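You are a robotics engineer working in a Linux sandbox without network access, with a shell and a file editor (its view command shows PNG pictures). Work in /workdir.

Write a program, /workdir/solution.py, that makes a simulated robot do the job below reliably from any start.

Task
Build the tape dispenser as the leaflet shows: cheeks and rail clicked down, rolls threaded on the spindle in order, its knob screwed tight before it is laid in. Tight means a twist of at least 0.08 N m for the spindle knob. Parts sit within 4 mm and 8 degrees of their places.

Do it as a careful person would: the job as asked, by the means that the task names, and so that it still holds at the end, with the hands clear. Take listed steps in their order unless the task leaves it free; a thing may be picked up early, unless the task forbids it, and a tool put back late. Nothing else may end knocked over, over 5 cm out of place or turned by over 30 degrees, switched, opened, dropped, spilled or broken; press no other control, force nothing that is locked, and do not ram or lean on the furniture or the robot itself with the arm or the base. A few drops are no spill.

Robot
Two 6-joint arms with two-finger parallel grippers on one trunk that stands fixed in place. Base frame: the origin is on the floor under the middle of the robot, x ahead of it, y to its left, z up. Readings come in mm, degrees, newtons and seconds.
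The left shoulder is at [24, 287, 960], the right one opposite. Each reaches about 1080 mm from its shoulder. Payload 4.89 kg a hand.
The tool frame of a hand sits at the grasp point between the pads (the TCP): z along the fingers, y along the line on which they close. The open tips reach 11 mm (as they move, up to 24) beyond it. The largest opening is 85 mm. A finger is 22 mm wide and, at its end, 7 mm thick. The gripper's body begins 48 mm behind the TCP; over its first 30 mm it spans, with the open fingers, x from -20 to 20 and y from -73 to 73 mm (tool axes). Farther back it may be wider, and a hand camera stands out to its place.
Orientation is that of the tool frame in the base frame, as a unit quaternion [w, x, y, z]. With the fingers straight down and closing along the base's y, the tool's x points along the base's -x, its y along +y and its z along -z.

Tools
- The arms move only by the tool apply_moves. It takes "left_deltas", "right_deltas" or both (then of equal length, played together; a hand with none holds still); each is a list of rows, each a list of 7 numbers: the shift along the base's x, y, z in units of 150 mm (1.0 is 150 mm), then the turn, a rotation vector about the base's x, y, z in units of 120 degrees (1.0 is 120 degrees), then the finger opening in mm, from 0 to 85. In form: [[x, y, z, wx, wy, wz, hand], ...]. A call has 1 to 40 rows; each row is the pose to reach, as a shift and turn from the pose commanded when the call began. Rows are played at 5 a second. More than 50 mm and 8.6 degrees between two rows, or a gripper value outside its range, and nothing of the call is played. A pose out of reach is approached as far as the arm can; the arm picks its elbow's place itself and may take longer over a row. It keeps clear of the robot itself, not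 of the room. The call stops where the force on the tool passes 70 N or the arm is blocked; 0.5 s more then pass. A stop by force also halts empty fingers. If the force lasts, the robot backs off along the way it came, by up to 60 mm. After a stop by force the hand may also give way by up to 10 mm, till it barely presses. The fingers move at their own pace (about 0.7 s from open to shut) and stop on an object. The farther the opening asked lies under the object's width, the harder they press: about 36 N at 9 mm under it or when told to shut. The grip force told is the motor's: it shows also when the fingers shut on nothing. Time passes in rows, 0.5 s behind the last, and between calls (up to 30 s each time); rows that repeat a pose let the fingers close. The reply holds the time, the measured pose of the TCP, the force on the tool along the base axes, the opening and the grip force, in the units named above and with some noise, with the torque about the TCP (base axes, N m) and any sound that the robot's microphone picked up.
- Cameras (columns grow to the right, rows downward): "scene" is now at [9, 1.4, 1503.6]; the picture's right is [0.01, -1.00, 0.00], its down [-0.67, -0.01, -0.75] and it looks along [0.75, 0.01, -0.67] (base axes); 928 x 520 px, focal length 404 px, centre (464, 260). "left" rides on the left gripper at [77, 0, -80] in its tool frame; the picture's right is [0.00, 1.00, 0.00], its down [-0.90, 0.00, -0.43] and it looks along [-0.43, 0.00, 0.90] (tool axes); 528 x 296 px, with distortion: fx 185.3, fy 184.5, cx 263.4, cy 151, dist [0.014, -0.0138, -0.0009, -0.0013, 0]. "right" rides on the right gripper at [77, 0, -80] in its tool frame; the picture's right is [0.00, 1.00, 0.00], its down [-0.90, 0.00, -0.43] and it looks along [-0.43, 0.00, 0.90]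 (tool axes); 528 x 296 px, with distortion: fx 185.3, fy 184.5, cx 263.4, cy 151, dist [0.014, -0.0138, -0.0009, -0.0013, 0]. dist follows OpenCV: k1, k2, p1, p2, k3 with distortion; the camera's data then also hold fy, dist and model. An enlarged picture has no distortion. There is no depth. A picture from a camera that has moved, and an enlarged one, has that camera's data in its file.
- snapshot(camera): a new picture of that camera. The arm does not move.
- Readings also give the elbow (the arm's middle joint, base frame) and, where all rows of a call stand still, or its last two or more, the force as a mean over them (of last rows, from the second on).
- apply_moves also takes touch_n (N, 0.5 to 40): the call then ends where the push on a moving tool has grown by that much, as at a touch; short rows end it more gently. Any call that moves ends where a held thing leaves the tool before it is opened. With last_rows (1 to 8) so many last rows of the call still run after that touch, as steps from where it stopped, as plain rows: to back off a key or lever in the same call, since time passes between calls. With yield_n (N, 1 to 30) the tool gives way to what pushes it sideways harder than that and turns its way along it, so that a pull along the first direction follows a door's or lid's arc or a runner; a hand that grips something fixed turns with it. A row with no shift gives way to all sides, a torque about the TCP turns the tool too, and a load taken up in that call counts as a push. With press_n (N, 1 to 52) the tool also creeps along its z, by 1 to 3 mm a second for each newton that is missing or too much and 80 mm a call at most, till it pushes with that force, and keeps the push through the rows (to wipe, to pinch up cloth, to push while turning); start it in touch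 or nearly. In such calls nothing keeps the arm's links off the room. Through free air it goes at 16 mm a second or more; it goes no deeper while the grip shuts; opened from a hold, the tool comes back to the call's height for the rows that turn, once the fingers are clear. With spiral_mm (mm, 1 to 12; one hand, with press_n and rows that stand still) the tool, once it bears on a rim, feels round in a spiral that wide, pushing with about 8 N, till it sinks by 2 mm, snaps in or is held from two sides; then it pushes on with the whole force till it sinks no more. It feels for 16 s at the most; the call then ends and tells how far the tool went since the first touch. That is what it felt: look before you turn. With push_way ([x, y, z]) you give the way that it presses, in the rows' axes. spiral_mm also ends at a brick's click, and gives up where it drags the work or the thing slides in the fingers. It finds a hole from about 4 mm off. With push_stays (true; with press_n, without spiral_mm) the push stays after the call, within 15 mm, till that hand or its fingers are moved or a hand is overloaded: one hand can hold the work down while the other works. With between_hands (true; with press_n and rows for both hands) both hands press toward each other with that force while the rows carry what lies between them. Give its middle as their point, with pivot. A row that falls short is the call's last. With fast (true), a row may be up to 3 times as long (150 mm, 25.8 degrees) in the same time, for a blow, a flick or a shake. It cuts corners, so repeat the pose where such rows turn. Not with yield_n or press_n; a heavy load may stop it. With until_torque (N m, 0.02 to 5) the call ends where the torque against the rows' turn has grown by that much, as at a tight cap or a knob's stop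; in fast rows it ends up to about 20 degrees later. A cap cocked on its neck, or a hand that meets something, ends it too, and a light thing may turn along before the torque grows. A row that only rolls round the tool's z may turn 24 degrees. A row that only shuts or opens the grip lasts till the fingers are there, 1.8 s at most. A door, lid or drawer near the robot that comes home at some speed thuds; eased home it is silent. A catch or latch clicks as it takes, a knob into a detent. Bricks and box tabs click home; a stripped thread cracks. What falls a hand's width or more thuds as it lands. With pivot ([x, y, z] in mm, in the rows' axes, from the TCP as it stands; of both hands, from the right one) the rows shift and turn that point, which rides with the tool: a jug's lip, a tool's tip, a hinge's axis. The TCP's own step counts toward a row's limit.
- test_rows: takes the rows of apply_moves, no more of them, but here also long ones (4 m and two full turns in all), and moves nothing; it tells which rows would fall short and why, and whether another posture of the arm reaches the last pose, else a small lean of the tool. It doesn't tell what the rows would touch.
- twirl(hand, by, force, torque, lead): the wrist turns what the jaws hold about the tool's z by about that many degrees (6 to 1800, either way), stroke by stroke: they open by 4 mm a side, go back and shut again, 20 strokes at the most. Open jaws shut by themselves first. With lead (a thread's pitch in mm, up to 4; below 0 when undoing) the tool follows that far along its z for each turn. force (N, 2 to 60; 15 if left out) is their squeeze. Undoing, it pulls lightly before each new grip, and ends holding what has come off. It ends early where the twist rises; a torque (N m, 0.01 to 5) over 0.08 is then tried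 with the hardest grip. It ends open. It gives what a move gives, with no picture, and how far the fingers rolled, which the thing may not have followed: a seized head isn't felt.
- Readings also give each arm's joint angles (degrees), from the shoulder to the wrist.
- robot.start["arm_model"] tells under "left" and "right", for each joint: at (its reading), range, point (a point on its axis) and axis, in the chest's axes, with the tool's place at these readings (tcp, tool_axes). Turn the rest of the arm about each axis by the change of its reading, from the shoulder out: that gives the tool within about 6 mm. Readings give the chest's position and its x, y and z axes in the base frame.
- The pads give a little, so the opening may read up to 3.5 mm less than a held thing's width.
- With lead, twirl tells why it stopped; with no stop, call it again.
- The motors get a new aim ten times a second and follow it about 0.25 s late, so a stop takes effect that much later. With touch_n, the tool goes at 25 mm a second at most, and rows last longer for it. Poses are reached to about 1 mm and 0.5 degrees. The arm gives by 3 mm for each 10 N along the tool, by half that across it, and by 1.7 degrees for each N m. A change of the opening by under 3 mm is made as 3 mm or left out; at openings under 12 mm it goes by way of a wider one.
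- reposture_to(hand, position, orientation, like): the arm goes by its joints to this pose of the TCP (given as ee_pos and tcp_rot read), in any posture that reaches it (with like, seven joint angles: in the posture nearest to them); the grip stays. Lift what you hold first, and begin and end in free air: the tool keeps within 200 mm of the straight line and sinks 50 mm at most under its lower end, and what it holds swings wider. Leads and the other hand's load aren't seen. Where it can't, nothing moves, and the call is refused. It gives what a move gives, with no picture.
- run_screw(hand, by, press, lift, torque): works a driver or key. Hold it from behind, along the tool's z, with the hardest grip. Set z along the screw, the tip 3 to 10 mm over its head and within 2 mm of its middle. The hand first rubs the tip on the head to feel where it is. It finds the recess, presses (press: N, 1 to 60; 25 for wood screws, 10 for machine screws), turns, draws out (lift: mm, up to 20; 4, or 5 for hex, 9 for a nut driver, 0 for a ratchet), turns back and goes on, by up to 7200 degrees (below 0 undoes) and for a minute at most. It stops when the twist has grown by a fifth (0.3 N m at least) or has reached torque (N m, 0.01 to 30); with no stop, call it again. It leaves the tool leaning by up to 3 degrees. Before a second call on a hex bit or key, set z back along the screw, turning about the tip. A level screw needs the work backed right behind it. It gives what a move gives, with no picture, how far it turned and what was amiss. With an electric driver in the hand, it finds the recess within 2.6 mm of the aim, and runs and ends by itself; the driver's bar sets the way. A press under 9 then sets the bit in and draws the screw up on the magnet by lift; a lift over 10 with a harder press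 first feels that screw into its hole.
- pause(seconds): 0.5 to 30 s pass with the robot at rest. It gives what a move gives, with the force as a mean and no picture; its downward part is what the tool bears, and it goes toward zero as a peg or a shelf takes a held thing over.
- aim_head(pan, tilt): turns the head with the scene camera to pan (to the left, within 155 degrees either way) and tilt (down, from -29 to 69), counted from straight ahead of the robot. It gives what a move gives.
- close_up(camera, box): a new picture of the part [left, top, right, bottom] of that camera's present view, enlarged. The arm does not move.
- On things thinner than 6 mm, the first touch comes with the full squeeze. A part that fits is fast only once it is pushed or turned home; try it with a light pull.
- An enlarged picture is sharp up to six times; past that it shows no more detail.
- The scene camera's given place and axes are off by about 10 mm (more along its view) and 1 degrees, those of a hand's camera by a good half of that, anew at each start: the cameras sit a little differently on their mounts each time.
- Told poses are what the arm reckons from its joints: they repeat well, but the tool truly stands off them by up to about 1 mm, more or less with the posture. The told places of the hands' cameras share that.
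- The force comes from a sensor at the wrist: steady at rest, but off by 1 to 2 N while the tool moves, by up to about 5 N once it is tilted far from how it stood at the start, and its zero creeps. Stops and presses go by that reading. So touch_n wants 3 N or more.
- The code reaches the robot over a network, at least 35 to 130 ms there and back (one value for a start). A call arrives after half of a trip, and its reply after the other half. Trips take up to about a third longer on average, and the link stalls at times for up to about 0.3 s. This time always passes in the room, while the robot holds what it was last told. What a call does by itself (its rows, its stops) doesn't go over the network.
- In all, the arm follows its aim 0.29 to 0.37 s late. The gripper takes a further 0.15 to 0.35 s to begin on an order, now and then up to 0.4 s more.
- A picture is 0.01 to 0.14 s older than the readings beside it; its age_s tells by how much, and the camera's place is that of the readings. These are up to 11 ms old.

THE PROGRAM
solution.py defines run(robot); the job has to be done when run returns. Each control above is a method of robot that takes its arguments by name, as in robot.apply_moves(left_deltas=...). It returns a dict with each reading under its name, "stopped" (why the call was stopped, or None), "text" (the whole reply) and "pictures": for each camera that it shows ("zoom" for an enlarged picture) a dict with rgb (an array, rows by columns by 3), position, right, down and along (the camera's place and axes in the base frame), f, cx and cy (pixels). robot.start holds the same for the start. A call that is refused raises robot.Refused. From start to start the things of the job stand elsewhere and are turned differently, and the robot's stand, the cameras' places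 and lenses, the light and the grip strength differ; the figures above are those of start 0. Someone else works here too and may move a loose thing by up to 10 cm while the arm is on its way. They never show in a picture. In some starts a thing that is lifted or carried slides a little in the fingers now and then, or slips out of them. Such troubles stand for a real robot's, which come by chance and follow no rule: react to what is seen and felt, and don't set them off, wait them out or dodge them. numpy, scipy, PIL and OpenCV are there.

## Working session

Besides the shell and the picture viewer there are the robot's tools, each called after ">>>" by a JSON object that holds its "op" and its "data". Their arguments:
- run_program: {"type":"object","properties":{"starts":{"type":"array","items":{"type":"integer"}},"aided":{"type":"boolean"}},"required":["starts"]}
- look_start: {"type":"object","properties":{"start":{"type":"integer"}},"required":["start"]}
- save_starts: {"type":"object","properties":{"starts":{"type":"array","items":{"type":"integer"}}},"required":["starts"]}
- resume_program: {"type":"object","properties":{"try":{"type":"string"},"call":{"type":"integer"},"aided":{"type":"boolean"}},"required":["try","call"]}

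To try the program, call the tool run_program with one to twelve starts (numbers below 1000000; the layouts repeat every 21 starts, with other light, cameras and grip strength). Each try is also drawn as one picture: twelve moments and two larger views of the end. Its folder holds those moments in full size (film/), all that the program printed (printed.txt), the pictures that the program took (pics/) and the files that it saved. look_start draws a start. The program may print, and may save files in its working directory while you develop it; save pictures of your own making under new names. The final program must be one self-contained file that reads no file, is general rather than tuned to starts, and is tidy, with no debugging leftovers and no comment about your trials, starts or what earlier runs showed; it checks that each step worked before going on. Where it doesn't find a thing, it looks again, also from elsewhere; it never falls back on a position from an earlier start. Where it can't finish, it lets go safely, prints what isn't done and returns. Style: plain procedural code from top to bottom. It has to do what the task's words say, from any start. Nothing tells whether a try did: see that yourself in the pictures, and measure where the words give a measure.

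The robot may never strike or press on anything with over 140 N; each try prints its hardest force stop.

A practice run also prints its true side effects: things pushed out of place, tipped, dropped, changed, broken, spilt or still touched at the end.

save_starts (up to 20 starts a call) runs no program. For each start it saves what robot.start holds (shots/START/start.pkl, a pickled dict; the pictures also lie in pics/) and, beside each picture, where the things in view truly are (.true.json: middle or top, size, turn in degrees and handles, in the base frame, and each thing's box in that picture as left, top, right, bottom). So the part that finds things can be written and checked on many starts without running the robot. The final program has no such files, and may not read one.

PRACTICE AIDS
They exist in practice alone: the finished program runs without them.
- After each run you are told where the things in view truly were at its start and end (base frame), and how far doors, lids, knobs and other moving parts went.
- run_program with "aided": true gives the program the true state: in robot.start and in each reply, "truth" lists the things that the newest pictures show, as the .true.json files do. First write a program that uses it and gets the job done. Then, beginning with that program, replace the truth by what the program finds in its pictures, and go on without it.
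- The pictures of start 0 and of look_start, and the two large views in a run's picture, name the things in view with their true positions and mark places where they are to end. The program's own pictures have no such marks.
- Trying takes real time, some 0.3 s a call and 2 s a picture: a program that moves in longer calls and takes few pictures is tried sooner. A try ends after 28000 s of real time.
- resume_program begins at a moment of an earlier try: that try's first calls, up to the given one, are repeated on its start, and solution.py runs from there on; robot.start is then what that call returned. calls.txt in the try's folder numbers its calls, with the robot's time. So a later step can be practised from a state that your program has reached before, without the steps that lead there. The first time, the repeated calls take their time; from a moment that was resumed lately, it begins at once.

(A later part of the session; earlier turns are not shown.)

```bash
cd /workdir; cat src/60_look.py
```

```text
# ---------------------------------------------------------------- finding things

DOWN = turn(Y, 180)
SURE, PLAIN = 0.2, 0.27


def table_height(job):
    return job.things["table"][2, 3]


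def find_furniture(job):
    """Finds the table with the wall behind it and the leaflets on it. Returns their edges in the picture."""
    view = as_view(job, "scene", job.robot.snapshot(camera="scene")["pictures"]["scene"])
    spots = grid((400, 1300), (-700, 900), 25, TABLE_HEIGHT)
    finds = search(job, view, "table", [turn(Z, yaw) for yaw in range(-75, 76, 3)], spots, 25, 1)
    if not finds:
        raise Setback("no table is in sight")
    table = job.things["table"] = job.things["wall"] = finds[0].pose
    for hand in HANDS:
        park(job, hand)
    view = as_view(job, "scene", job.robot.snapshot(camera="scene")["pictures"]["scene"])
    square = shift(*-table[:3, 3]) @ table
    spots, sightings = place(table, grid((-150, 200), (-800, 800), 10)), []
    for name in LEAFLETS:
        finds = search(job, view, name, [square @ turn(Z, yaw) for yaw in range(-12, 13, 4)], spots, 10, 4)
        if not finds:
            raise Setback("the leaflets are not in sight")
        job.things[name] = finds[0].pose
        sightings += [(name, found) for found in finds[0].sightings]
        spots = spots[np.linalg.norm(spots - finds[0].pose[:3, 3], axis=1) > 400]
    sideways = np.mean([place(inverse(table), job.things[name][:3, 3])[1] for name in LEAFLETS])
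    job.things["table"] = job.things["wall"] = table @ shift(0, sideways, 0)
    return view, sightings


def find_table_edges(job, view):
    """Settles where the table ends; this takes a head camera whose mount is known."""
    table = job.things["table"]
    rests = [shift(*-table[:3, 3]) @ table @ turn(Z, yaw) for yaw in np.arange(-2.5, 2.6, 0.5)]
    for found in search(job, view, "table", rests, place(table, grid((-66, 66), (-42, 42), 6)), 6, 1):
        job.things["table"] = job.things["wall"] = found.pose


def table_pictures(job):
    """Close-ups from the head, each with the spots on its third of the table."""
    pictures = []
    for middle in (-460, 0, 460):
        corners = list(product((-330, 300), (middle - 300, middle + 300), (0, 60)))
        view = close_up(job, "scene", place(job.things["table"], corners))
        pictures.append((view, place(job.things["table"], grid((-320, 300), (middle - 240, middle + 240), 4))))
    return pictures


def resting_finds(job, name, pictures, toppled=False):
    """Places on the table where pictures, each given with the spots to try, may show a part; the likeliest first."""
    rests, finds = resting_poses(kind_of(name), toppled), []
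    for view, spots in pictures if rests else []:
        spots = likely_spots(job, view, name, spots, place(rests[0], middle_of(kind_of(name)))[2] + 4)
        finds += search(job, view, name, rests, spots, 4, 4)
    return sorted(finds, key=lambda found: -found.merit)


def spots_round(point, radius, height):
    spots = grid((-radius, radius), (-radius, radius), 4)
    return spots[np.linalg.norm(spots, axis=1) <= radius] + [*point[:2], height]


def centre_of(job, name):
    return place(job.things[name], middle_of(kind_of(name)))


def map_clutter(job, view):
    """Maps whatever else stands on the table, as far as its outline in the picture could reach."""
    _, saturation, brightness = colours(job, view)
    contrast = np.linalg.norm(np.gradient(smoothed(view, 1.0), axis=(0, 1)), axis=(0, 3))
    odd = ((saturation > 0.3) | (contrast > 0.12)) & over_table(on_table(job, view), 25)
    odd = ndimage.binary_opening(ndimage.binary_closing(odd & ~covered(job, view, 9)), iterations=2)
    odd = ndimage.binary_dilation(odd, iterations=2) | blocked_by_robot(job, view)
    cells = np.moveaxis(np.indices((100, 175, 30)), 0, -1) * CLUTTER_CELL + CLUTTER_CORNER
    pixels = project(view, eye_of(job, view), place(job.things["table"], cells))[0]
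    taken = sample(odd.astype(np.float32), pixels.reshape(100, -1, 2)).reshape(cells.shape[:3]) > 0.5
    taken = np.logical_and.accumulate(taken & over_table(cells, 25) & (cells[..., 2] < 125), axis=2)
    job.clutter = (ndimage.distance_transform_edt(~taken) - 0.5) * CLUTTER_CELL if taken.any() else None


def looking_poses(point, distances, pitches):
    """Tool poses from which the hand's camera sees a point clear of the fingers."""
    return np.array([shift(*point) @ turn(Z, yaw) @ turn(Y, pitch) @ DOWN @ shift(-15, 0, -distance)
                     for yaw, pitch, distance in product(range(0, 360, 15), pitches, distances)])


def go_and_look(job, points, rate, distances=(170, 240, 320)):
    """Takes the empty hand that can best see some points there, and returns a picture of them or None.
    `rate` tells how good a view would be, below zero for useless."""
    poses, options = looking_poses(points.mean(0), distances, range(-60, 61, 15)), []
    for hand in [hand for hand in HANDS if not job.load[hand]]:
        joints = joints_for(hand, poses)
        effort = np.abs(joints - joints_for(hand, job.tool[hand])).sum(1) / 3000
        easy = [index for index in np.argsort(effort) if joint_room(joints[index]) > 8]
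        easy = np.array(easy, int)[clearance(job, hand, poses[easy], 85) > 45]
        for index in easy[::len(easy) // 40 + 1]:
            worth = rate(whole_view(supposing(job, tool={hand: poses[index]}), hand))
            options += [(worth - effort[index] + waver(job), hand, poses[index])] if worth > 0 else []
    if not options:
        return None
    _, hand, pose = max(options, key=lambda option: option[0])
    park(job, OTHER[hand])
    travel(job, hand, pose)
    return close_up(job, hand, points)


def find_again(job, name, view, radius, twist):
    """Looks for a thing near its known place, turned by at most `twist`; None if it isn't there."""
    pose, middle = job.things[name], centre_of(job, name) * [1, 1, 0]
    rests = [turn(Z, yaw) @ shift(*-middle) @ pose for yaw in np.arange(-twist, twist + 1, 5)]
    finds = search(job, view, name, rests, spots_round(middle, radius, 0), 4, 2) + [appraise(job, view, name, pose, 4)]
    best = max(finds, key=lambda found: (found.merit + found.support / 4) * (1 - apart(found.pose, pose)[0] / 150))
    trace("again", name, view.camera, round(best.support, 2), round(best.merit, 2))
    return best if best.support > 0.4 or best.support > 0.27 and best.merit > SURE / 2 else None


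def find_in(job, view, name):
    """Notes where a hand's picture shows a thing, and returns how far that is from where it was thought to be."""
    before = centre_of(job, name)
    is_round = SHAPES[kind_of(name)][0].round and abs(job.things[name][2, 2]) > 0.9
    found = find_again(job, name, view, 12, 0 if is_round else 5)
    keep(job, name, view, job.things[name], found.pose if found else job.things[name])
    if found is None:
        job.last_seen[name] = before
        raise Setback(f"the {name} is not where it was")
    job.things[name] = found.pose
    trace("look", name, np.round(centre_of(job, name) - before, 1)[:2], round(found.merit, 2))
    return np.linalg.norm(centre_of(job, name) - before)


def look_again(job, hand, name):
    return find_in(job, picture_of(job, hand, kind_of(name), job.things[name], 20), name)


def rail_holes_down(job):
    """Looks at one of the rail's two narrow sides, and turns its pose so that the holes are on its underside."""
    pose = job.things["rail"]
    flip = shift(z=24) @ turn(Y, 180)
    sides = [pose, pose @ flip]
    lines = np.array([[(x + step, 0, -0.1) for step in np.arange(-9, 9.1, 0.5)] for x in (-30, 30)])

    def sight(view, side):
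        points = place(side, lines.reshape(-1, 3))
        facing = unit(side[:3, 3] - eye_of(job, view)[:3, 3]) @ side[:3, 2]
        return min(facing, 0.7) * in_sight(job, view, "rail", pose, points[::4]).mean() - 0.25

    view = go_and_look(job, points_round(centre_of(job, "rail"), 65),
                       lambda view: max(sight(view, side) for side in sides), (110, 170, 250))
    if view is None:
        return False
    side = max(sides, key=lambda side: sight(view, side))
    find_in(job, view, "rail")
    side = job.things["rail"] @ inverse(pose) @ side
    brightness = sample(view.rgb, project(view, eye_of(job, view), place(side, lines))[0]).sum(2)
    darkness = np.sort(brightness[:, 10:-10], 1)[:, :6].mean(1) / np.median(brightness[:, np.r_[:8, -8:0]], 1)
    trace("holes", np.round(darkness, 2))
    keep(job, "rail", view, pose, job.things["rail"])
    job.things["rail"] = side if darkness.mean() < 0.72 else side @ flip
    park(job, view.camera)
    return True


def right_way_round(job, views, pose):
    """The base's outline suits two poses; in the true one the pale pegs show against its dark top."""
    pegs, paleness = np.array([(x, y, BASE_TOP + z) for x, y in PEGS for z in (5, 8)]), []
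    for way in (pose, pose @ turn(Z, 180)):
        paleness.append(sum(sample(smoothed(view, 0.7), project(view, eye_of(job, view), place(way, pegs))[0][None]).sum()
                            for view in views))
    return pose @ turn(Z, 180 * np.argmax(paleness))


def adjust_cameras(job, sightings, widths):
    """Finds how the cameras sit on their mounts, together with the table's height and the places of the things
    that they saw. `sightings` holds pairs of a thing's name and its edges in one picture; a sighting that
    misses by more than the width of a round counts for little in that round."""
    cameras, names = list(job.mounts), sorted({name for name, _ in sightings})
    leeway = np.concatenate([[6, 6, 8, 0.7, 0.7, 0.7] * len(cameras), [30, 30, 5] * len(names), [10]])

    def unpack(values):
        moves = values[6 * len(cameras):-1].reshape(-1, 3)
        return ({camera: job.mounts[camera] @ nudge(six) for camera, six in zip(cameras, values[:18].reshape(-1, 6))},
                {name: shift(x, y, values[-1]) @ job.things[name] @ turn(job.things[name][2, :3], yaw)
                 for name, (x, y, yaw) in zip(names, moves)})

    def misses(values):
        mounts, poses = unpack(values)
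        parts = []
        for name, found in sightings:
            eye = found.view.told @ mounts[found.view.camera]
            moved = project(found.view, eye, place(poses[name], found.local))[0] - found.pixels
            parts.append(((moved * found.normals).sum(1) - found.aim) * found.trust / np.hypot(found.scale, 1.7))
        return parts

    def weighted(values, weights):
        return np.concatenate([values / leeway] + [weight * miss for weight, miss in zip(weights, misses(values))])

    values = np.zeros(len(leeway))
    for width in widths:
        weights = [np.sqrt(200 / len(miss)) / (1 + np.mean(miss ** 2) / width ** 2) for miss in misses(values)]
        values = least_squares(weighted, values, loss="soft_l1", x_scale=leeway, max_nfev=8, args=[weights]).x
    job.mounts, poses = unpack(values)
    job.things = {name: poses.get(name, shift(z=values[-1]) @ pose) for name, pose in job.things.items()}
    for view in [job.overview] + [found.view for _, found in sightings]:
        view.maps.clear()


def calibrate(job, sightings):
    """Looks at a few parts from several sides with each hand, to learn how the three cameras sit."""
    parts = [name for name in PARTS if name in job.things]
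    middle = np.median([centre_of(job, name) for name in parts], 0)
    targets = sorted([name for name in parts if name not in ("knob", "roll pink")],
                     key=lambda name: np.linalg.norm(centre_of(job, name) - middle))[:4]
    views, radius = [], 70
    for hand in HANDS:
        poses = np.concatenate([looking_poses(middle - [back, 0, 0], (200, 260), (-30, 0, 30)) for back in (0, 90)])
        poses = poses[(poses[:, 2, 3] > table_height(job) + 190) & (joint_room(joints_for(hand, poses)) > 10)]
        poses = poses[clearance(job, hand, poses, 85) > 60]
        if len(poses) < 4:
            raise Setback(f"the {hand} hand finds no places to look from")
        chosen = [poses[apart(poses, DOWN)[1].argmin()]]
        while len(chosen) < 4:
            chosen.append(poses[np.min([apart(poses, pose)[1] for pose in chosen], 0).argmax()])
        for pose in chosen[:1] + sorted(chosen[1:], key=lambda pose: -abs(joints_for(hand, pose)[0, 5])):
            travel(job, hand, pose)
            views.append(close_up(job, hand, np.array([centre_of(job, name) + radius * way
                                                       for name in targets for way in (X, -X, Y, -Y)])))
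        park(job, hand)
    rising = np.eye(6)[:, [0, 1, 2, 5]]
    for radius, widths in ((60, (12, 6, 3, 1.5, 0.7)), (8, (1.5, 0.7, 0.4))):
        close = []
        for view, name in product(views, [name for name in PARTS if name in job.things]):
            if in_picture(view, project(view, eye_of(job, view), centre_of(job, name))[0], 20):
                found = find_again(job, name, view, radius, 0)
                close += [(name, edges) for edges in fit(job, [view], name, found.pose, 4, rising).sightings] if found else []
        trace(len(close))
        adjust_cameras(job, sightings + close, widths)


def share_in_sight(job, view, name, focus=None):
    """How much of the side that a thing turns to the camera is not hidden; with a focus, what is near it counts most."""
    edges = probes(kind_of(name), job.things[name], eye_of(job, view))[0]
    weights = None if focus is None else np.exp(-np.linalg.norm(edges - focus, axis=1) / 30)
    return np.average(in_sight(job, view, name, job.things[name], edges), weights=weights)


def points_round(point, radius):
    return np.vstack([point + ring(radius, height, radius) for height in (0, 40)])


def any_finds(job, name, view, spots):
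    """How a picture may show a part that was dropped: on the table, over its seat, or askew on something else.
    Each pose comes with the changes that it allows and with a weight."""
    flat = resting_finds(job, name, [(view, spots)])[:2] + resting_finds(job, name, [(view, spots)], True)[:2]
    finds = [(found, FLAT, 1.15) for found in flat]
    host, seat = job.seats.get(name, (None, None))
    if host in job.things:
        over = [appraise(job, view, name, raised(job.things[host] @ seat, rise), 7, RISING) for rise in range(0, 111, 10)]
        finds.append((max(over, key=lambda found: found.merit), FREE, 1.1))
    if name != "base":
        askew = search(job, view, name, askew_poses(kind_of(name)), stray_spots(job, view, name, spots), 5, 16, FREE)
        finds += [(found, FREE, 1.0) for found in askew[:6]]
    return [find for find in finds if find[0].merit > SURE / 2]


def has_room(job, name, pose):
    """Whether a part could be at a pose: over the table, and not in the place of another thing."""
    kind = kind_of(name)
    sunk = room_at(without(job, [name]), place(pose, skin(kind, 9.0)[0]), ("table", "wall")) < -1.5
    return lowest_of(kind, pose) > table_height(job) - 4 and sunk.mean() < 0.15


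def identify(job, name, view, spots):
    """Looks for a part in a hand's picture, however it lies, and makes sure of it from a second side."""
    finds = any_finds(job, name, view, spots)
    if not finds:
        return
    likeliest = max(finds, key=lambda find: find[0].merit * find[2])[0].pose
    trial, middle = supposing(job, things={name: likeliest}), place(likeliest, middle_of(kind_of(name)))

    def novelty(other):
        sides = np.linalg.norm(unit(other.told[:3, 3] - middle) - unit(view.told[:3, 3] - middle))
        return min(sides, 0.7) * share_in_sight(trial, other, name) - np.linalg.norm(other.told[:3, 3] - middle) / 3000

    views = [view, go_and_look(job, points_round(middle, 60 + np.ptp(bounds_of(kind_of(name)), axis=0).max() / 2), novelty)]
    views, most = [view for view in views if view], SURE * 0.8
    for first, freedom, weight in finds:
        ray = view.told[:3, 3] - place(first.pose, middle_of(kind_of(name)))
        starts = [shift(*rise * ray / ray[2]) @ first.pose for rise in ((0, 9, 18, 27) if freedom is FREE else [0])]
        found = max([fit(job, views, name, start, 10, freedom) for start in starts], key=lambda found: found.support)
        found = fit(job, views, name, found.pose, 4, freedom)
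        merit = weight * found.support * np.mean([colour_merit(job, view, name, found.pose) for view in views])
        trace("candidate", name, weight, round(found.support, 2), round(merit, 2), np.round(place(found.pose, middle_of(kind_of(name)))), np.round(found.pose[2, :3], 2))
        if merit > most and has_room(job, name, found.pose):
            job.things[name], most = right_way_round(job, views, found.pose) if name == "base" else found.pose, merit
    keep(job, name, views[0], likeliest, job.things.get(name, likeliest), views[1:])


def hunt(job, name, leads):
    """Looks for a part with the hands' cameras: at some leads, then all over the table. The hands keep above it."""
    table, seen = job.things["table"], []
    middle = np.median([centre_of(job, other) for other in PARTS if other in job.things] + leads, 0)
    points = place(table, grid((-220, 20), (-500, 100), 200))
    for point in [*leads, *leads[:1], *points[np.argsort(np.linalg.norm(points - middle, axis=1))]]:
        spots = spots_round(point, 150, table_height(job))
        unseen = spots[over_table(place(inverse(table), spots), 0)][::40] + 12 * Z
        for view in seen:
            unseen = unseen[~in_sight(job, view, "table", table, unseen)]
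        job.headroom = bounds_of(kind_of(name))[1, 2]
        view = len(unseen) > 3 and go_and_look(job, points_round(point, 150),
                                               lambda view: in_sight(job, view, "table", table, unseen).mean())
        if view:
            seen.append(view)
            identify(job, name, view, spots)
        if name in job.things:
            break
    for hand in HANDS:
        park(job, hand)
    job.headroom = 0.0


def retrieve(job, name, pictures):
    """Finds a part whose place isn't known. One that was dropped, or missed from close by, may lie in any way."""
    finds = resting_finds(job, name, pictures)[:1]
    if finds and finds[0].merit > PLAIN and name not in job.last_seen:
        views = [edges.view for edges in finds[0].sightings]
        job.things[name] = right_way_round(job, views, finds[0].pose) if name == "base" else finds[0].pose
    else:
        finds = sorted(finds + resting_finds(job, name, pictures, True)[:1], key=lambda found: -found.merit)
        leads = [place(found.pose, middle_of(kind_of(name))) for found in finds if found.merit > SURE]
        leads.insert(int(bool(finds) and finds[0].merit > PLAIN), job.last_seen.get(name))
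        hunt(job, name, [np.append(lead[:2], table_height(job)) for lead in leads if lead is not None])
    trace("found", name, name in job.things and np.round(job.things[name][:3, 3]), finds and round(finds[0].merit, 2))
    if name in job.things:
        job.last_seen.pop(name, None)


def take_stock(job):
    """Checks from the head that the loose parts lie where they were, and looks for those that don't."""
    for hand in HANDS:
        park(job, hand)
    pictures, job.headroom = table_pictures(job), 0.0
    for name in job.last_seen:
        job.things.pop(name, None)
    for name in list(job.last_seen):
        retrieve(job, name, pictures)
    for name in [name for name in job.loose if name in job.things]:
        view = max([view for view, _ in pictures], key=lambda view: share_in_sight(job, view, name))
        found = find_again(job, name, view, 4, 0)
        if (not found or apart(found.pose, job.things[name])[0] > 8) and share_in_sight(job, view, name) > 0.7:
            trace("gone", name)
            del job.things[name]
    for name in job.loose:
        if name not in job.things and name not in job.last_seen:
            retrieve(job, name, pictures)


def survey(job):
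    """Finds all that the job needs, and learns how the cameras sit."""
    job.things, job.mounts = {}, {camera: np.eye(4) for camera in PICTURE_SIZE}
    for hand in HANDS:
        follow(job, hand, arc(hand, job.tool[hand], arm_at(hand, PARKED)[0][0], None), 45.0)
    job.overview, sightings = find_furniture(job)
    pictures = table_pictures(job)
    for name in PARTS:
        found = next(iter(resting_finds(job, name, pictures)), None)
        trace(name, found and '%.2f/%.2f' % (found.support, found.merit))
        if found and found.merit > SURE:
            if name == "base":
                view = found.sightings[0].view
                found = fit(job, [view], name, right_way_round(job, [view], found.pose), 3)
            job.things[name] = found.pose
            sightings += [(name, edges) for edges in found.sightings]
    calibrate(job, sightings)
    find_table_edges(job, job.overview)
    map_clutter(job, job.overview)
```

```bash
cd /workdir; cat src/70_grasp.py src/75_arrange.py
```

```text
# ---------------------------------------------------------------- choosing grasps

FINGER_PLAY = 18.0
STAND_OFF = 75.0
GIVE = 0.45
SPINS = np.array([turn(Z, yaw) for yaw in range(0, 360, 15)])
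ROUND = SPINS[:12, :3, 0]
# lines on which the fingers can close: a point between the pads, the line's direction, the width there
PINCHES = {
    "cheek": [((0, 0, 15), X, 54), ((13, 0, 26), Z, 52), ((-13, 0, 26), Z, 52), ((0, 0, 27), Y, 14)],
    "rail": [((x, 0, 12), way, width) for x in (-33, 0, 33) for way, width in ((Z, 24), (Y, 14))],
    "end of cheek": [((0, 0, z), X, 54) for z in (2, 28)] + [((x, 0, 26), Z, 52) for x in (-24, -19, 19, 24)],
    "end of rail": [((x, 0, 12), way, width) for x in (-41, 41) for way, width in ((Z, 24), (Y, 14))],
    "roll": [((0, 0, ROLL_HEIGHT / 2), way, 44) for way in ROUND],
    "knob": [((0, 0, 27), way, 36) for way in ROUND],
    "spindle": [((0, 0, z), way, 28) for way in ROUND for z in (70, 105)],
    "rolls": [((0, 0, FLANGE_TOP + 3 * ROLL_HEIGHT), way, 44) for way in ROUND],
}


def pinch(point, approach, closing, width, tilt, depth, across=0.0):
    """A grasp that comes along `approach`, tilted about the closing line, with a point `depth` behind the tips."""
    frame = shift(*point)
    frame[:3, :3] = np.column_stack([np.cross(closing, approach), closing, approach])
    return SimpleNamespace(hold=frame @ turn(Y, tilt) @ shift(-across, 0, depth - tip_reach(width)),
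                           width=width, opening=min(width + FINGER_PLAY, 85), tilt=tilt)


def grasps_from_above(kind, pose, pinches, tilts):
    """Grasps, in a thing's frame, that keep the fingertips just off the level on which it rests.
    They close level, unless the thing lies askew."""
    down, floor, grasps = -pose[2, :3], lowest_of(kind, pose), []
    for (point, way, width), sign, tilt in product(pinches, (1, -1), tilts):
        slant = abs(way @ down)
        if slant < (0.13 if np.abs(down).max() > 0.99 or SHAPES[kind][0].round else 0.7):
            rise = place(pose, point)[2] - floor - slant * (width / 2 + 12)
            across = -tilt / 7.5 if rise < 18 else 0.0
            spare = rise - 1.5 - (11 - abs(across)) * abs(np.sin(np.radians(tilt)))
            depth = np.clip(spare / max(np.cos(np.radians(tilt)), 0.1), 3, 10)
            grasps.append(pinch(point, unit(down - (down @ way) * way), sign * way, width, tilt, depth, across))
    return grasps


def ease(job, hand, tools, opening, lift, near):
    """How well an arm can come to each tool pose and go from it, along the fingers and straight up: below zero
    not at all, then up to 1 with more room and less stretch. The things named in `near` need only be missed."""
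    ways = np.stack([tools, backed(tools, 25), backed(tools, 50), raised(tools, lift / 2), raised(tools, lift)], 1)
    rating = np.minimum(joint_room(joints_for(hand, ways)).reshape(len(ways), -1).min(1) / 20, 1)
    for skip, least, plenty in ((near, 4, 16), ((), 0.5, 1.5)):
        good = rating > 0
        if good.any():
            clear = clearance(job, hand, ways[good], opening, None, skip, True)
            rating[good] = np.minimum(rating[good], (clear.reshape(good.sum(), -1).min(1) - least) / (plenty - least))
    return rating


def rate_grasps(job, hand, pose, grasps, lift, near):
    ratings = np.full(len(grasps), -1.0)
    for opening in {grasp.opening for grasp in grasps}:
        which = [index for index, grasp in enumerate(grasps) if grasp.opening == opening]
        ratings[which] = ease(job, hand, pose @ np.array([grasps[index].hold for index in which]), opening, lift, near)
    return ratings


def plan_carry(job, name, grasps, goals, lift, host, hands=HANDS):
    """Ways to carry a thing to one of some goal poses with one grasp, the best first.
    Of grasps that differ only by a turn of the thing, just the handiest one is tried."""
    plans, pose, middle = [], job.things[name], middle_of(kind_of(name))
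    gone = supposing(job, things={name: None})
    for hand in hands:
        picking, tried = rate_grasps(job, hand, pose, grasps, 30, (name, "table", "base")), set()
        for index in np.argsort(-picking)[:np.sum(picking > 0)]:
            grasp = grasps[index]
            sort = (grasp.tilt, grasp.width, round(grasp.hold[2, 3]), round(np.linalg.norm(grasp.hold[:3, 3] - middle)))
            if sort not in tried:
                tried.add(sort)
                placing = ease(gone, hand, goals @ grasp.hold, grasp.width + FINGER_PLAY, lift, (host, "table"))
                joints = joints_for(hand, goals @ grasp.hold) - joints_for(hand, pose @ grasp.hold)
                worth = np.minimum(placing, picking[index]) - np.nan_to_num(np.abs(joints).sum(1)) / 2500
                worth += waver(job) - abs(grasp.tilt) / 600
                plans += [SimpleNamespace(hand=hand, grasp=grasp, goal=goal, worth=value)
                          for goal, value in zip(goals[placing > 0], worth[placing > 0])]
    return sorted(plans, key=lambda plan: -plan.worth)


def best(plans):
    return max(plans, key=lambda plan: plan.worth, default=None)


# ---------------------------------------------------------------- taking things and letting them go

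def open_to(job, hand, opening):
    if abs(job.asked[hand] - min(opening, 85)) > 1:
        set_fingers(job, hand, opening)


def stand_off(job, hand, tool):
    """The farthest pose behind a grasp that the arm can take, from where its camera sees the thing."""
    poses = np.array([backed(tool, distance) for distance in np.arange(STAND_OFF, 49, -12.5)])
    free = clearance(job, hand, poses, job.opening[hand]) > 4
    return poses[free.argmax() if free.any() else -1]


def move_in(job, hand, tool):
    """Brings open fingers to a grasp along their own direction, and stops at a touch."""
    entry = backed(tool, min(45, apart(job.tool[hand], tool)[0]))
    follow(job, hand, np.concatenate([straight(job.tool[hand], entry), straight(entry, tool)]), 8, touch_n=7)


def reach_for(job, hand, name, grasp):
    """Puts the open fingers round a thing, looking at it on the way and again when they are there."""
    open_to(job, hand, grasp.opening)
    travel(job, hand, stand_off(job, hand, job.things[name] @ grasp.hold))
    look_again(job, hand, name)
    move_in(job, hand, job.things[name] @ grasp.hold)
    if look_again(job, hand, name) > 2:
        move_in(job, hand, job.things[name] @ grasp.hold)


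def shut_on(job, hand, name, grasp):
    """Shuts the fingers on a thing that they straddle. A single roll is a card tube and is held lightly."""
    set_fingers(job, hand, grasp.width - (4 if name in ROLLS else 14))
    gap = job.opening[hand]
    if abs(gap - grasp.width) > 5 or is_empty(job, hand):
        open_to(job, hand, max(gap + 10, grasp.opening))
        raise Setback(f"the fingers closed to {gap:.0f} mm at the {name}")


def is_empty(job, hand):
    return job.opening[hand] < job.asked[hand] + 1.3


def grip(job, hand, name, grasp, pose):
    """Makes a thing between the fingers the hand's load; the pads centre it."""
    seen = inverse(job.tool[hand]) @ pose
    shut_on(job, hand, name, grasp)
    job.load[hand] = SimpleNamespace(name=name, grip=shift(y=inverse(grasp.hold)[1, 3] - seen[1, 3]) @ seen,
                                     width=grasp.width)
    job.things.pop(name, None)


def take(job, hand, name, grasp):
    reach_for(job, hand, name, grasp)
    grip(job, hand, name, grasp, job.things[name])
    glide(job, hand, raised(job.tool[hand], 25), 10)


def held_pose(job, hand):
    return job.tool[hand] @ job.load[hand].grip


def tool_for(job, hand, pose):
    """The tool pose that brings a hand's load to a pose."""
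    return pose @ inverse(job.load[hand].grip)


def check_load(job, hand):
    if is_empty(job, hand):
        raise Setback(f"the {job.load[hand].name} slipped out of the {hand} hand")


def look_at_load(job, hand):
    """Finds how a held thing sits between the pads: it can slide there and turn about the closing line."""
    check_load(job, hand)
    load, pose, tool = job.load[hand], held_pose(job, hand), job.tool[hand]
    freedom, middle = np.zeros((6, 4)), shift(*middle_of(kind_of(load.name)))
    freedom[:3, :3], freedom[3:, 3] = tool[:3, :3], tool[:3, 1]
    view = picture_of(job, hand, kind_of(load.name), pose, 10)
    fits = [fit(job, [view], load.name, pose, reach, freedom) for reach in (3, 6, 10, 15)]
    found = max(fits, key=lambda found: found.support - apart(pose @ middle, found.pose @ middle) @ np.array([4, 3]) / 1000)
    keep(job, load.name, view, pose, found.pose)
    trace("in hand", load.name, round(found.support, 2), round(job.opening[hand], 1),
          np.round(np.ravel(step_between(load.grip @ middle, inverse(tool) @ found.pose @ middle)), 1)[[0, 1, 2, 4]])
    load.grip = inverse(tool) @ found.pose


def let_go(job, hand):
    """Opens the fingers and draws them back."""
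    job.load[hand] = None
    open_to(job, hand, job.opening[hand] + FINGER_PLAY)
    glide(job, hand, backed(job.tool[hand], 50), 12)


def feel_to(job, hand, tool, touch):
    """Moves the tool straight to a pose till the force on it grows by `touch`. Tells whether it did."""
    poses = paced(straight(job.tool[hand], tool), 4.5)
    for batch in np.array_split(poses, len(poses) // 39 + 1):
        stopped = send(job, hand, [*batch, batch[-1]], touch_n=touch)["stopped"]
        if stopped and "as much as was asked" not in stopped:
            raise Setback(f"the {hand} arm was stopped: {stopped}")
        if stopped:
            return True
    return False


def height_over(job, hand, goal):
    """How far the middle of a hand's load is above its place in a goal pose."""
    middle = middle_of(kind_of(job.load[hand].name))
    return place(held_pose(job, hand), middle)[2] - place(goal, middle)[2]


def lower(job, hand, goal):
    """Lowers the load straight to a pose till it touches, and returns how high above the pose it does."""
    touched = feel_to(job, hand, raised(tool_for(job, hand, goal), -7), 4)
    check_load(job, hand)
    trace("touch", touched, round(height_over(job, hand, goal), 1))
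    return height_over(job, hand, goal) if touched else -np.inf


def upward_force(job, hand):
    return note(job, job.robot.pause(seconds=0.5))[hand + "_contact_force"][2]


def press(job, hand, force, **options):
    """Pushes straight down till the wrist reads a force."""
    send(job, hand, [job.tool[hand]] * 10, press_n=float(force), push_way=[0, 0, -1], **options)
    say(job, hand, job.tool[hand], f"press {force:.0f}")


def bear(job, hand, force):
    """Raises or lowers the springy arm, which is in touch, so that the wrist reads about this force."""
    for _ in range(2):
        send(job, hand, [raised(job.tool[hand], GIVE * (upward_force(job, hand) - force))] * 3)


# ---------------------------------------------------------------- handing over

def grippers_apart(first, second):
    """The gap between two open grippers at their grasps of one thing, the second also on its way there."""
    own, other = [gripper_balls(round(grasp.opening)) for grasp in (first, second)]
    coming = np.array([backed(second.hold, distance) for distance in (0, 20, 45)])
    gaps = cdist(place(first.hold, own[:, :3]), place(coming, other[:, :3]).reshape(-1, 3))
    return (gaps - own[:, 3:] - np.tile(other[:, 3], 3)).min()


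def meeting_place(job, name, giver, first, second):
    """A pose of a thing, low over the table, at which both hands can hold it; None if there is none."""
    taker, kind = OTHER[giver], kind_of(name)
    across = unit(first.hold[:3, 2] - second.hold[:3, 2]) * (1 if giver == "right" else -1)
    up = -unit(first.hold[:3, 2] + second.hold[:3, 2])
    level = np.eye(4)
    level[:3, :3] = np.cross(across, up), across, up
    turns = np.array([turn(Z, yaw) @ turn(Y, pitch) @ turn(X, roll) @ level @ shift(*-middle_of(kind))
                      for yaw, pitch, roll in product(range(-60, 61, 20), (0, -25), (0, -20, 20))])
    table = job.things["table"]
    spots = place(table, np.vstack([grid((-220, 0), (-520, 520), 55, height) for height in (60, 95, 140, 190)]))
    spots = spots[(np.abs(spots[:, 1]) < 260) & (room_at(job, spots) > 55)]
    poses = np.tile(turns, (len(spots), 1, 1))
    poses[:, :3, 3] += np.repeat(spots, len(turns), 0)
    room = np.min([joint_room(joints_for(hand, backed(poses @ grasp.hold, distance)))
                   for hand, grasp in ((giver, first), (taker, second)) for distance in (0, STAND_OFF)], 0)
    below = room_at(job, spots * [1, 1, 0] + table[2, 3] * Z, ("table",))
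    worth = np.minimum(room, 20) + np.repeat(np.minimum(below, 60) / 5 - (spots[:, 2] - table[2, 3]) / 8, len(turns))
    order = np.argsort(-np.where(room > 3, worth, -np.inf))[:np.sum(room > 3)]
    for batch in np.array_split(order[:1800], 30):
        for hand, grasp in ((giver, first), (taker, second)):
            for distance in (0, STAND_OFF):
                tools = backed(poses[batch] @ grasp.hold, distance)
                batch = batch[clearance(job, hand, tools, grasp.opening, None, (name,), True) > 20]
        for pose in poses[batch[:8]]:
            waiting = supposing(job, tool={giver: pose @ first.hold}, opening={giver: first.width})
            tools = np.array([backed(pose @ second.hold, distance) for distance in (0, STAND_OFF)])
            if clearance(waiting, taker, tools, second.opening, None, (name,)).min() > 3:
                return pose
    return None


def hand_over(job, giver, grasp, meeting):
    taker, name = OTHER[giver], job.load[giver].name
    open_to(job, taker, grasp.opening)
    travel(job, giver, tool_for(job, giver, meeting))
    travel(job, taker, stand_off(job, taker, meeting @ grasp.hold))
    look_at_load(job, giver)
    move_in(job, taker, held_pose(job, giver) @ grasp.hold)
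    grip(job, taker, name, grasp, held_pose(job, giver))
    let_go(job, giver)
    park(job, giver)
# ---------------------------------------------------------------- making room

def grasps_of(job, name, pose):
    """Grasps by which a loose part can be carried. Rolls lift the spindle along only once the knob is on."""
    kind = kind_of(name)
    if name == "spindle" and "knob" not in job.loose:
        return grasps_from_above(kind, pose, PINCHES["rolls"], range(-90, 91, 15))
    pinches = PINCHES[kind]
    if name == "spindle":
        stack = FLANGE_TOP + ROLL_HEIGHT * sum(roll not in job.loose for roll in ROLLS)
        pinches = [(point, way, width) for point, way, width in pinches if point[2] > stack + 18]
    grasps = grasps_from_above(kind, pose, pinches, range(-60, 61, 15))
    if job.cramped:
        narrow = grasps_from_above(kind, pose, pinches + PINCHES.get("end of " + kind, []), range(-42, 43, 7))
        grasps += [SimpleNamespace(**dict(vars(grasp), opening=grasp.width + 7)) for grasp in narrow]
    return grasps


def free_spots(job, name, near):
    """A few spots on the table, in easy reach of both hands, with room round them for a thing and the fingers."""
    spots = place(job.things["table"], grid((-230, 50), (-480, 480), 20))
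    room = room_at(job, spots + 12 * Z, ("table", name)) - np.ptp(bounds_of(kind_of(name)), axis=0).max() / 2
    stretch = np.linalg.norm(spots[:, None, :2] - SHOULDER[:2] * [[1, 1], [1, -1]], axis=2)
    worth = (np.minimum(room, 70) / 70 - np.maximum(stretch.max(1) - 760, 0) / 300
             - np.maximum(480 - stretch.min(1), 0) / 200 - np.linalg.norm(spots[:, :2] - near[:2], axis=1) / 2500)
    worth, chosen = np.where(room > 8, worth, -np.inf), []
    while len(chosen) < 6 and worth.max() > -np.inf:
        chosen.append(spots[worth.argmax()])
        worth[np.linalg.norm(spots - chosen[-1], axis=1) < 65] = -np.inf
    return chosen


def ways_to_rest(job, name):
    """The handy ways to set a part down, the handiest first. Rolls would fall off a lying spindle without its knob."""
    kind = kind_of(name)
    count = 1 if name == "spindle" and "knob" in job.loose and ROLLS[0] not in job.loose else 2
    return [settled(kind, way) for way, _ in RESTS[kind][:count]]


def poses_at(spots, way):
    return np.array([shift(*spot) @ spin @ way for spot in spots for spin in SPINS[::2]]).reshape(-1, 4, 4)


def put(job, hand, goal):
    """Sets the load down on the table."""
    name = job.load[hand].name
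    travel(job, hand, tool_for(job, hand, raised(goal, 35)))
    look_at_load(job, hand)
    glide(job, hand, tool_for(job, hand, raised(goal, 30)))
    if lower(job, hand, goal) == -np.inf:
        raise Setback(f"the {name} found nothing to stand on")
    job.things[name] = goal
    let_go(job, hand)
    park(job, hand)


def set_down(job, hand):
    """Gets rid of a load at the nearest free spot."""
    load, here = job.load[hand], held_pose(job, hand)
    spots = free_spots(job, load.name, here[:3, 3])
    for rise, way in product((0, 8), ways_to_rest(job, load.name)):
        goals = poses_at(spots, way)
        rating = ease(job, hand, raised(goals, rise) @ inverse(load.grip), load.width + FINGER_PLAY, 35, ("table",))
        if rating.max(initial=0) > 0:
            distance, angle = apart(here, goals)
            worth = rating - distance / 800 - angle / 300 + waver(job, len(goals))
            return put(job, hand, goals[np.where(rating > 0, worth, -np.inf).argmax()])
    raise Setback(f"there is no place for the {load.name}")


def plan_moving(job, name, helps):
    """A way to take a part to a free spot. Returns one that `helps` the job on, if there is one."""
    pose, plans = job.things[name], []
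    spots = free_spots(job, name, pose[:3, 3])
    for way in ways_to_rest(job, name):
        grasps = grasps_of(job, name, pose)
        if way[2, :3] @ pose[2, :3] < 0.99:
            grasps += grasps_of(job, name, way)
        tried = []
        for plan in plan_carry(job, name, grasps, poses_at(spots, way), 35, "table") if spots and grasps else []:
            marks = place(plan.goal, [(0, 0, 0), (0, 0, 60), (0 if SHAPES[kind_of(name)][0].round else 60, 0, 0)])
            if len(tried) < 6 and all(np.abs(marks - other).max() > 45 for other in tried):
                tried.append(marks)
                if helps(supposing(job, things={name: plan.goal})):
                    return plan
                if np.abs(place(plan.goal, [0, 0, 60]) - place(pose, [0, 0, 60])).max() > 40:
                    plans.append(plan)
    return plans[0] if plans else None


def move_aside(job, name, helps, waiting=()):
    plan = arrange(job, [name], lambda job: plan_moving(job, name, helps), (*waiting, name))
    trace("move aside", name, plan.hand, plan.grasp.tilt, np.round(plan.goal[:3, 3]), np.round(plan.goal[2, :3]))
    take(job, plan.hand, name, plan.grasp)
    put(job, plan.hand, plan.goal)


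def arrange(job, names, planner, waiting=()):
    """Returns a planner's plan for a part and its host. While there is none, a part that is in the way is moved
    off, or else the part itself is brought to a handier place. Parts that are `waiting` for this stay put."""
    moves = 0
    for _ in range(6):
        missing = [name for name in names if name not in job.things]
        if missing:
            raise Setback(f"the {missing[0]} is nowhere to be seen")
        plan = planner(job)
        if plan:
            return plan
        gaps = {other: min(distance_to(kind_of(name), job.things[name], centre_of(job, other)[None])[0] for name in names)
                for other in job.loose if other in job.things and other not in (*names, *waiting, "base")}
        others = [other for other in sorted(gaps, key=gaps.get) if gaps[other] < 260]
        if others and planner(without(job, others)):
            count = next(count for count in range(1, len(others) + 1) if planner(without(job, others[:count])))
            move_aside(job, others[count - 1], lambda job: planner(without(job, others[:count - 1])), (*waiting, *names))
        elif names[0] not in waiting and moves < 2:
            move_aside(job, names[0], lambda job: planner(without(job, others)), waiting)
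            moves += 1
        elif not job.cramped:
            job.cramped = True
        else:
            break
    raise Setback(f"there is no way to handle the {names[0]}")
```

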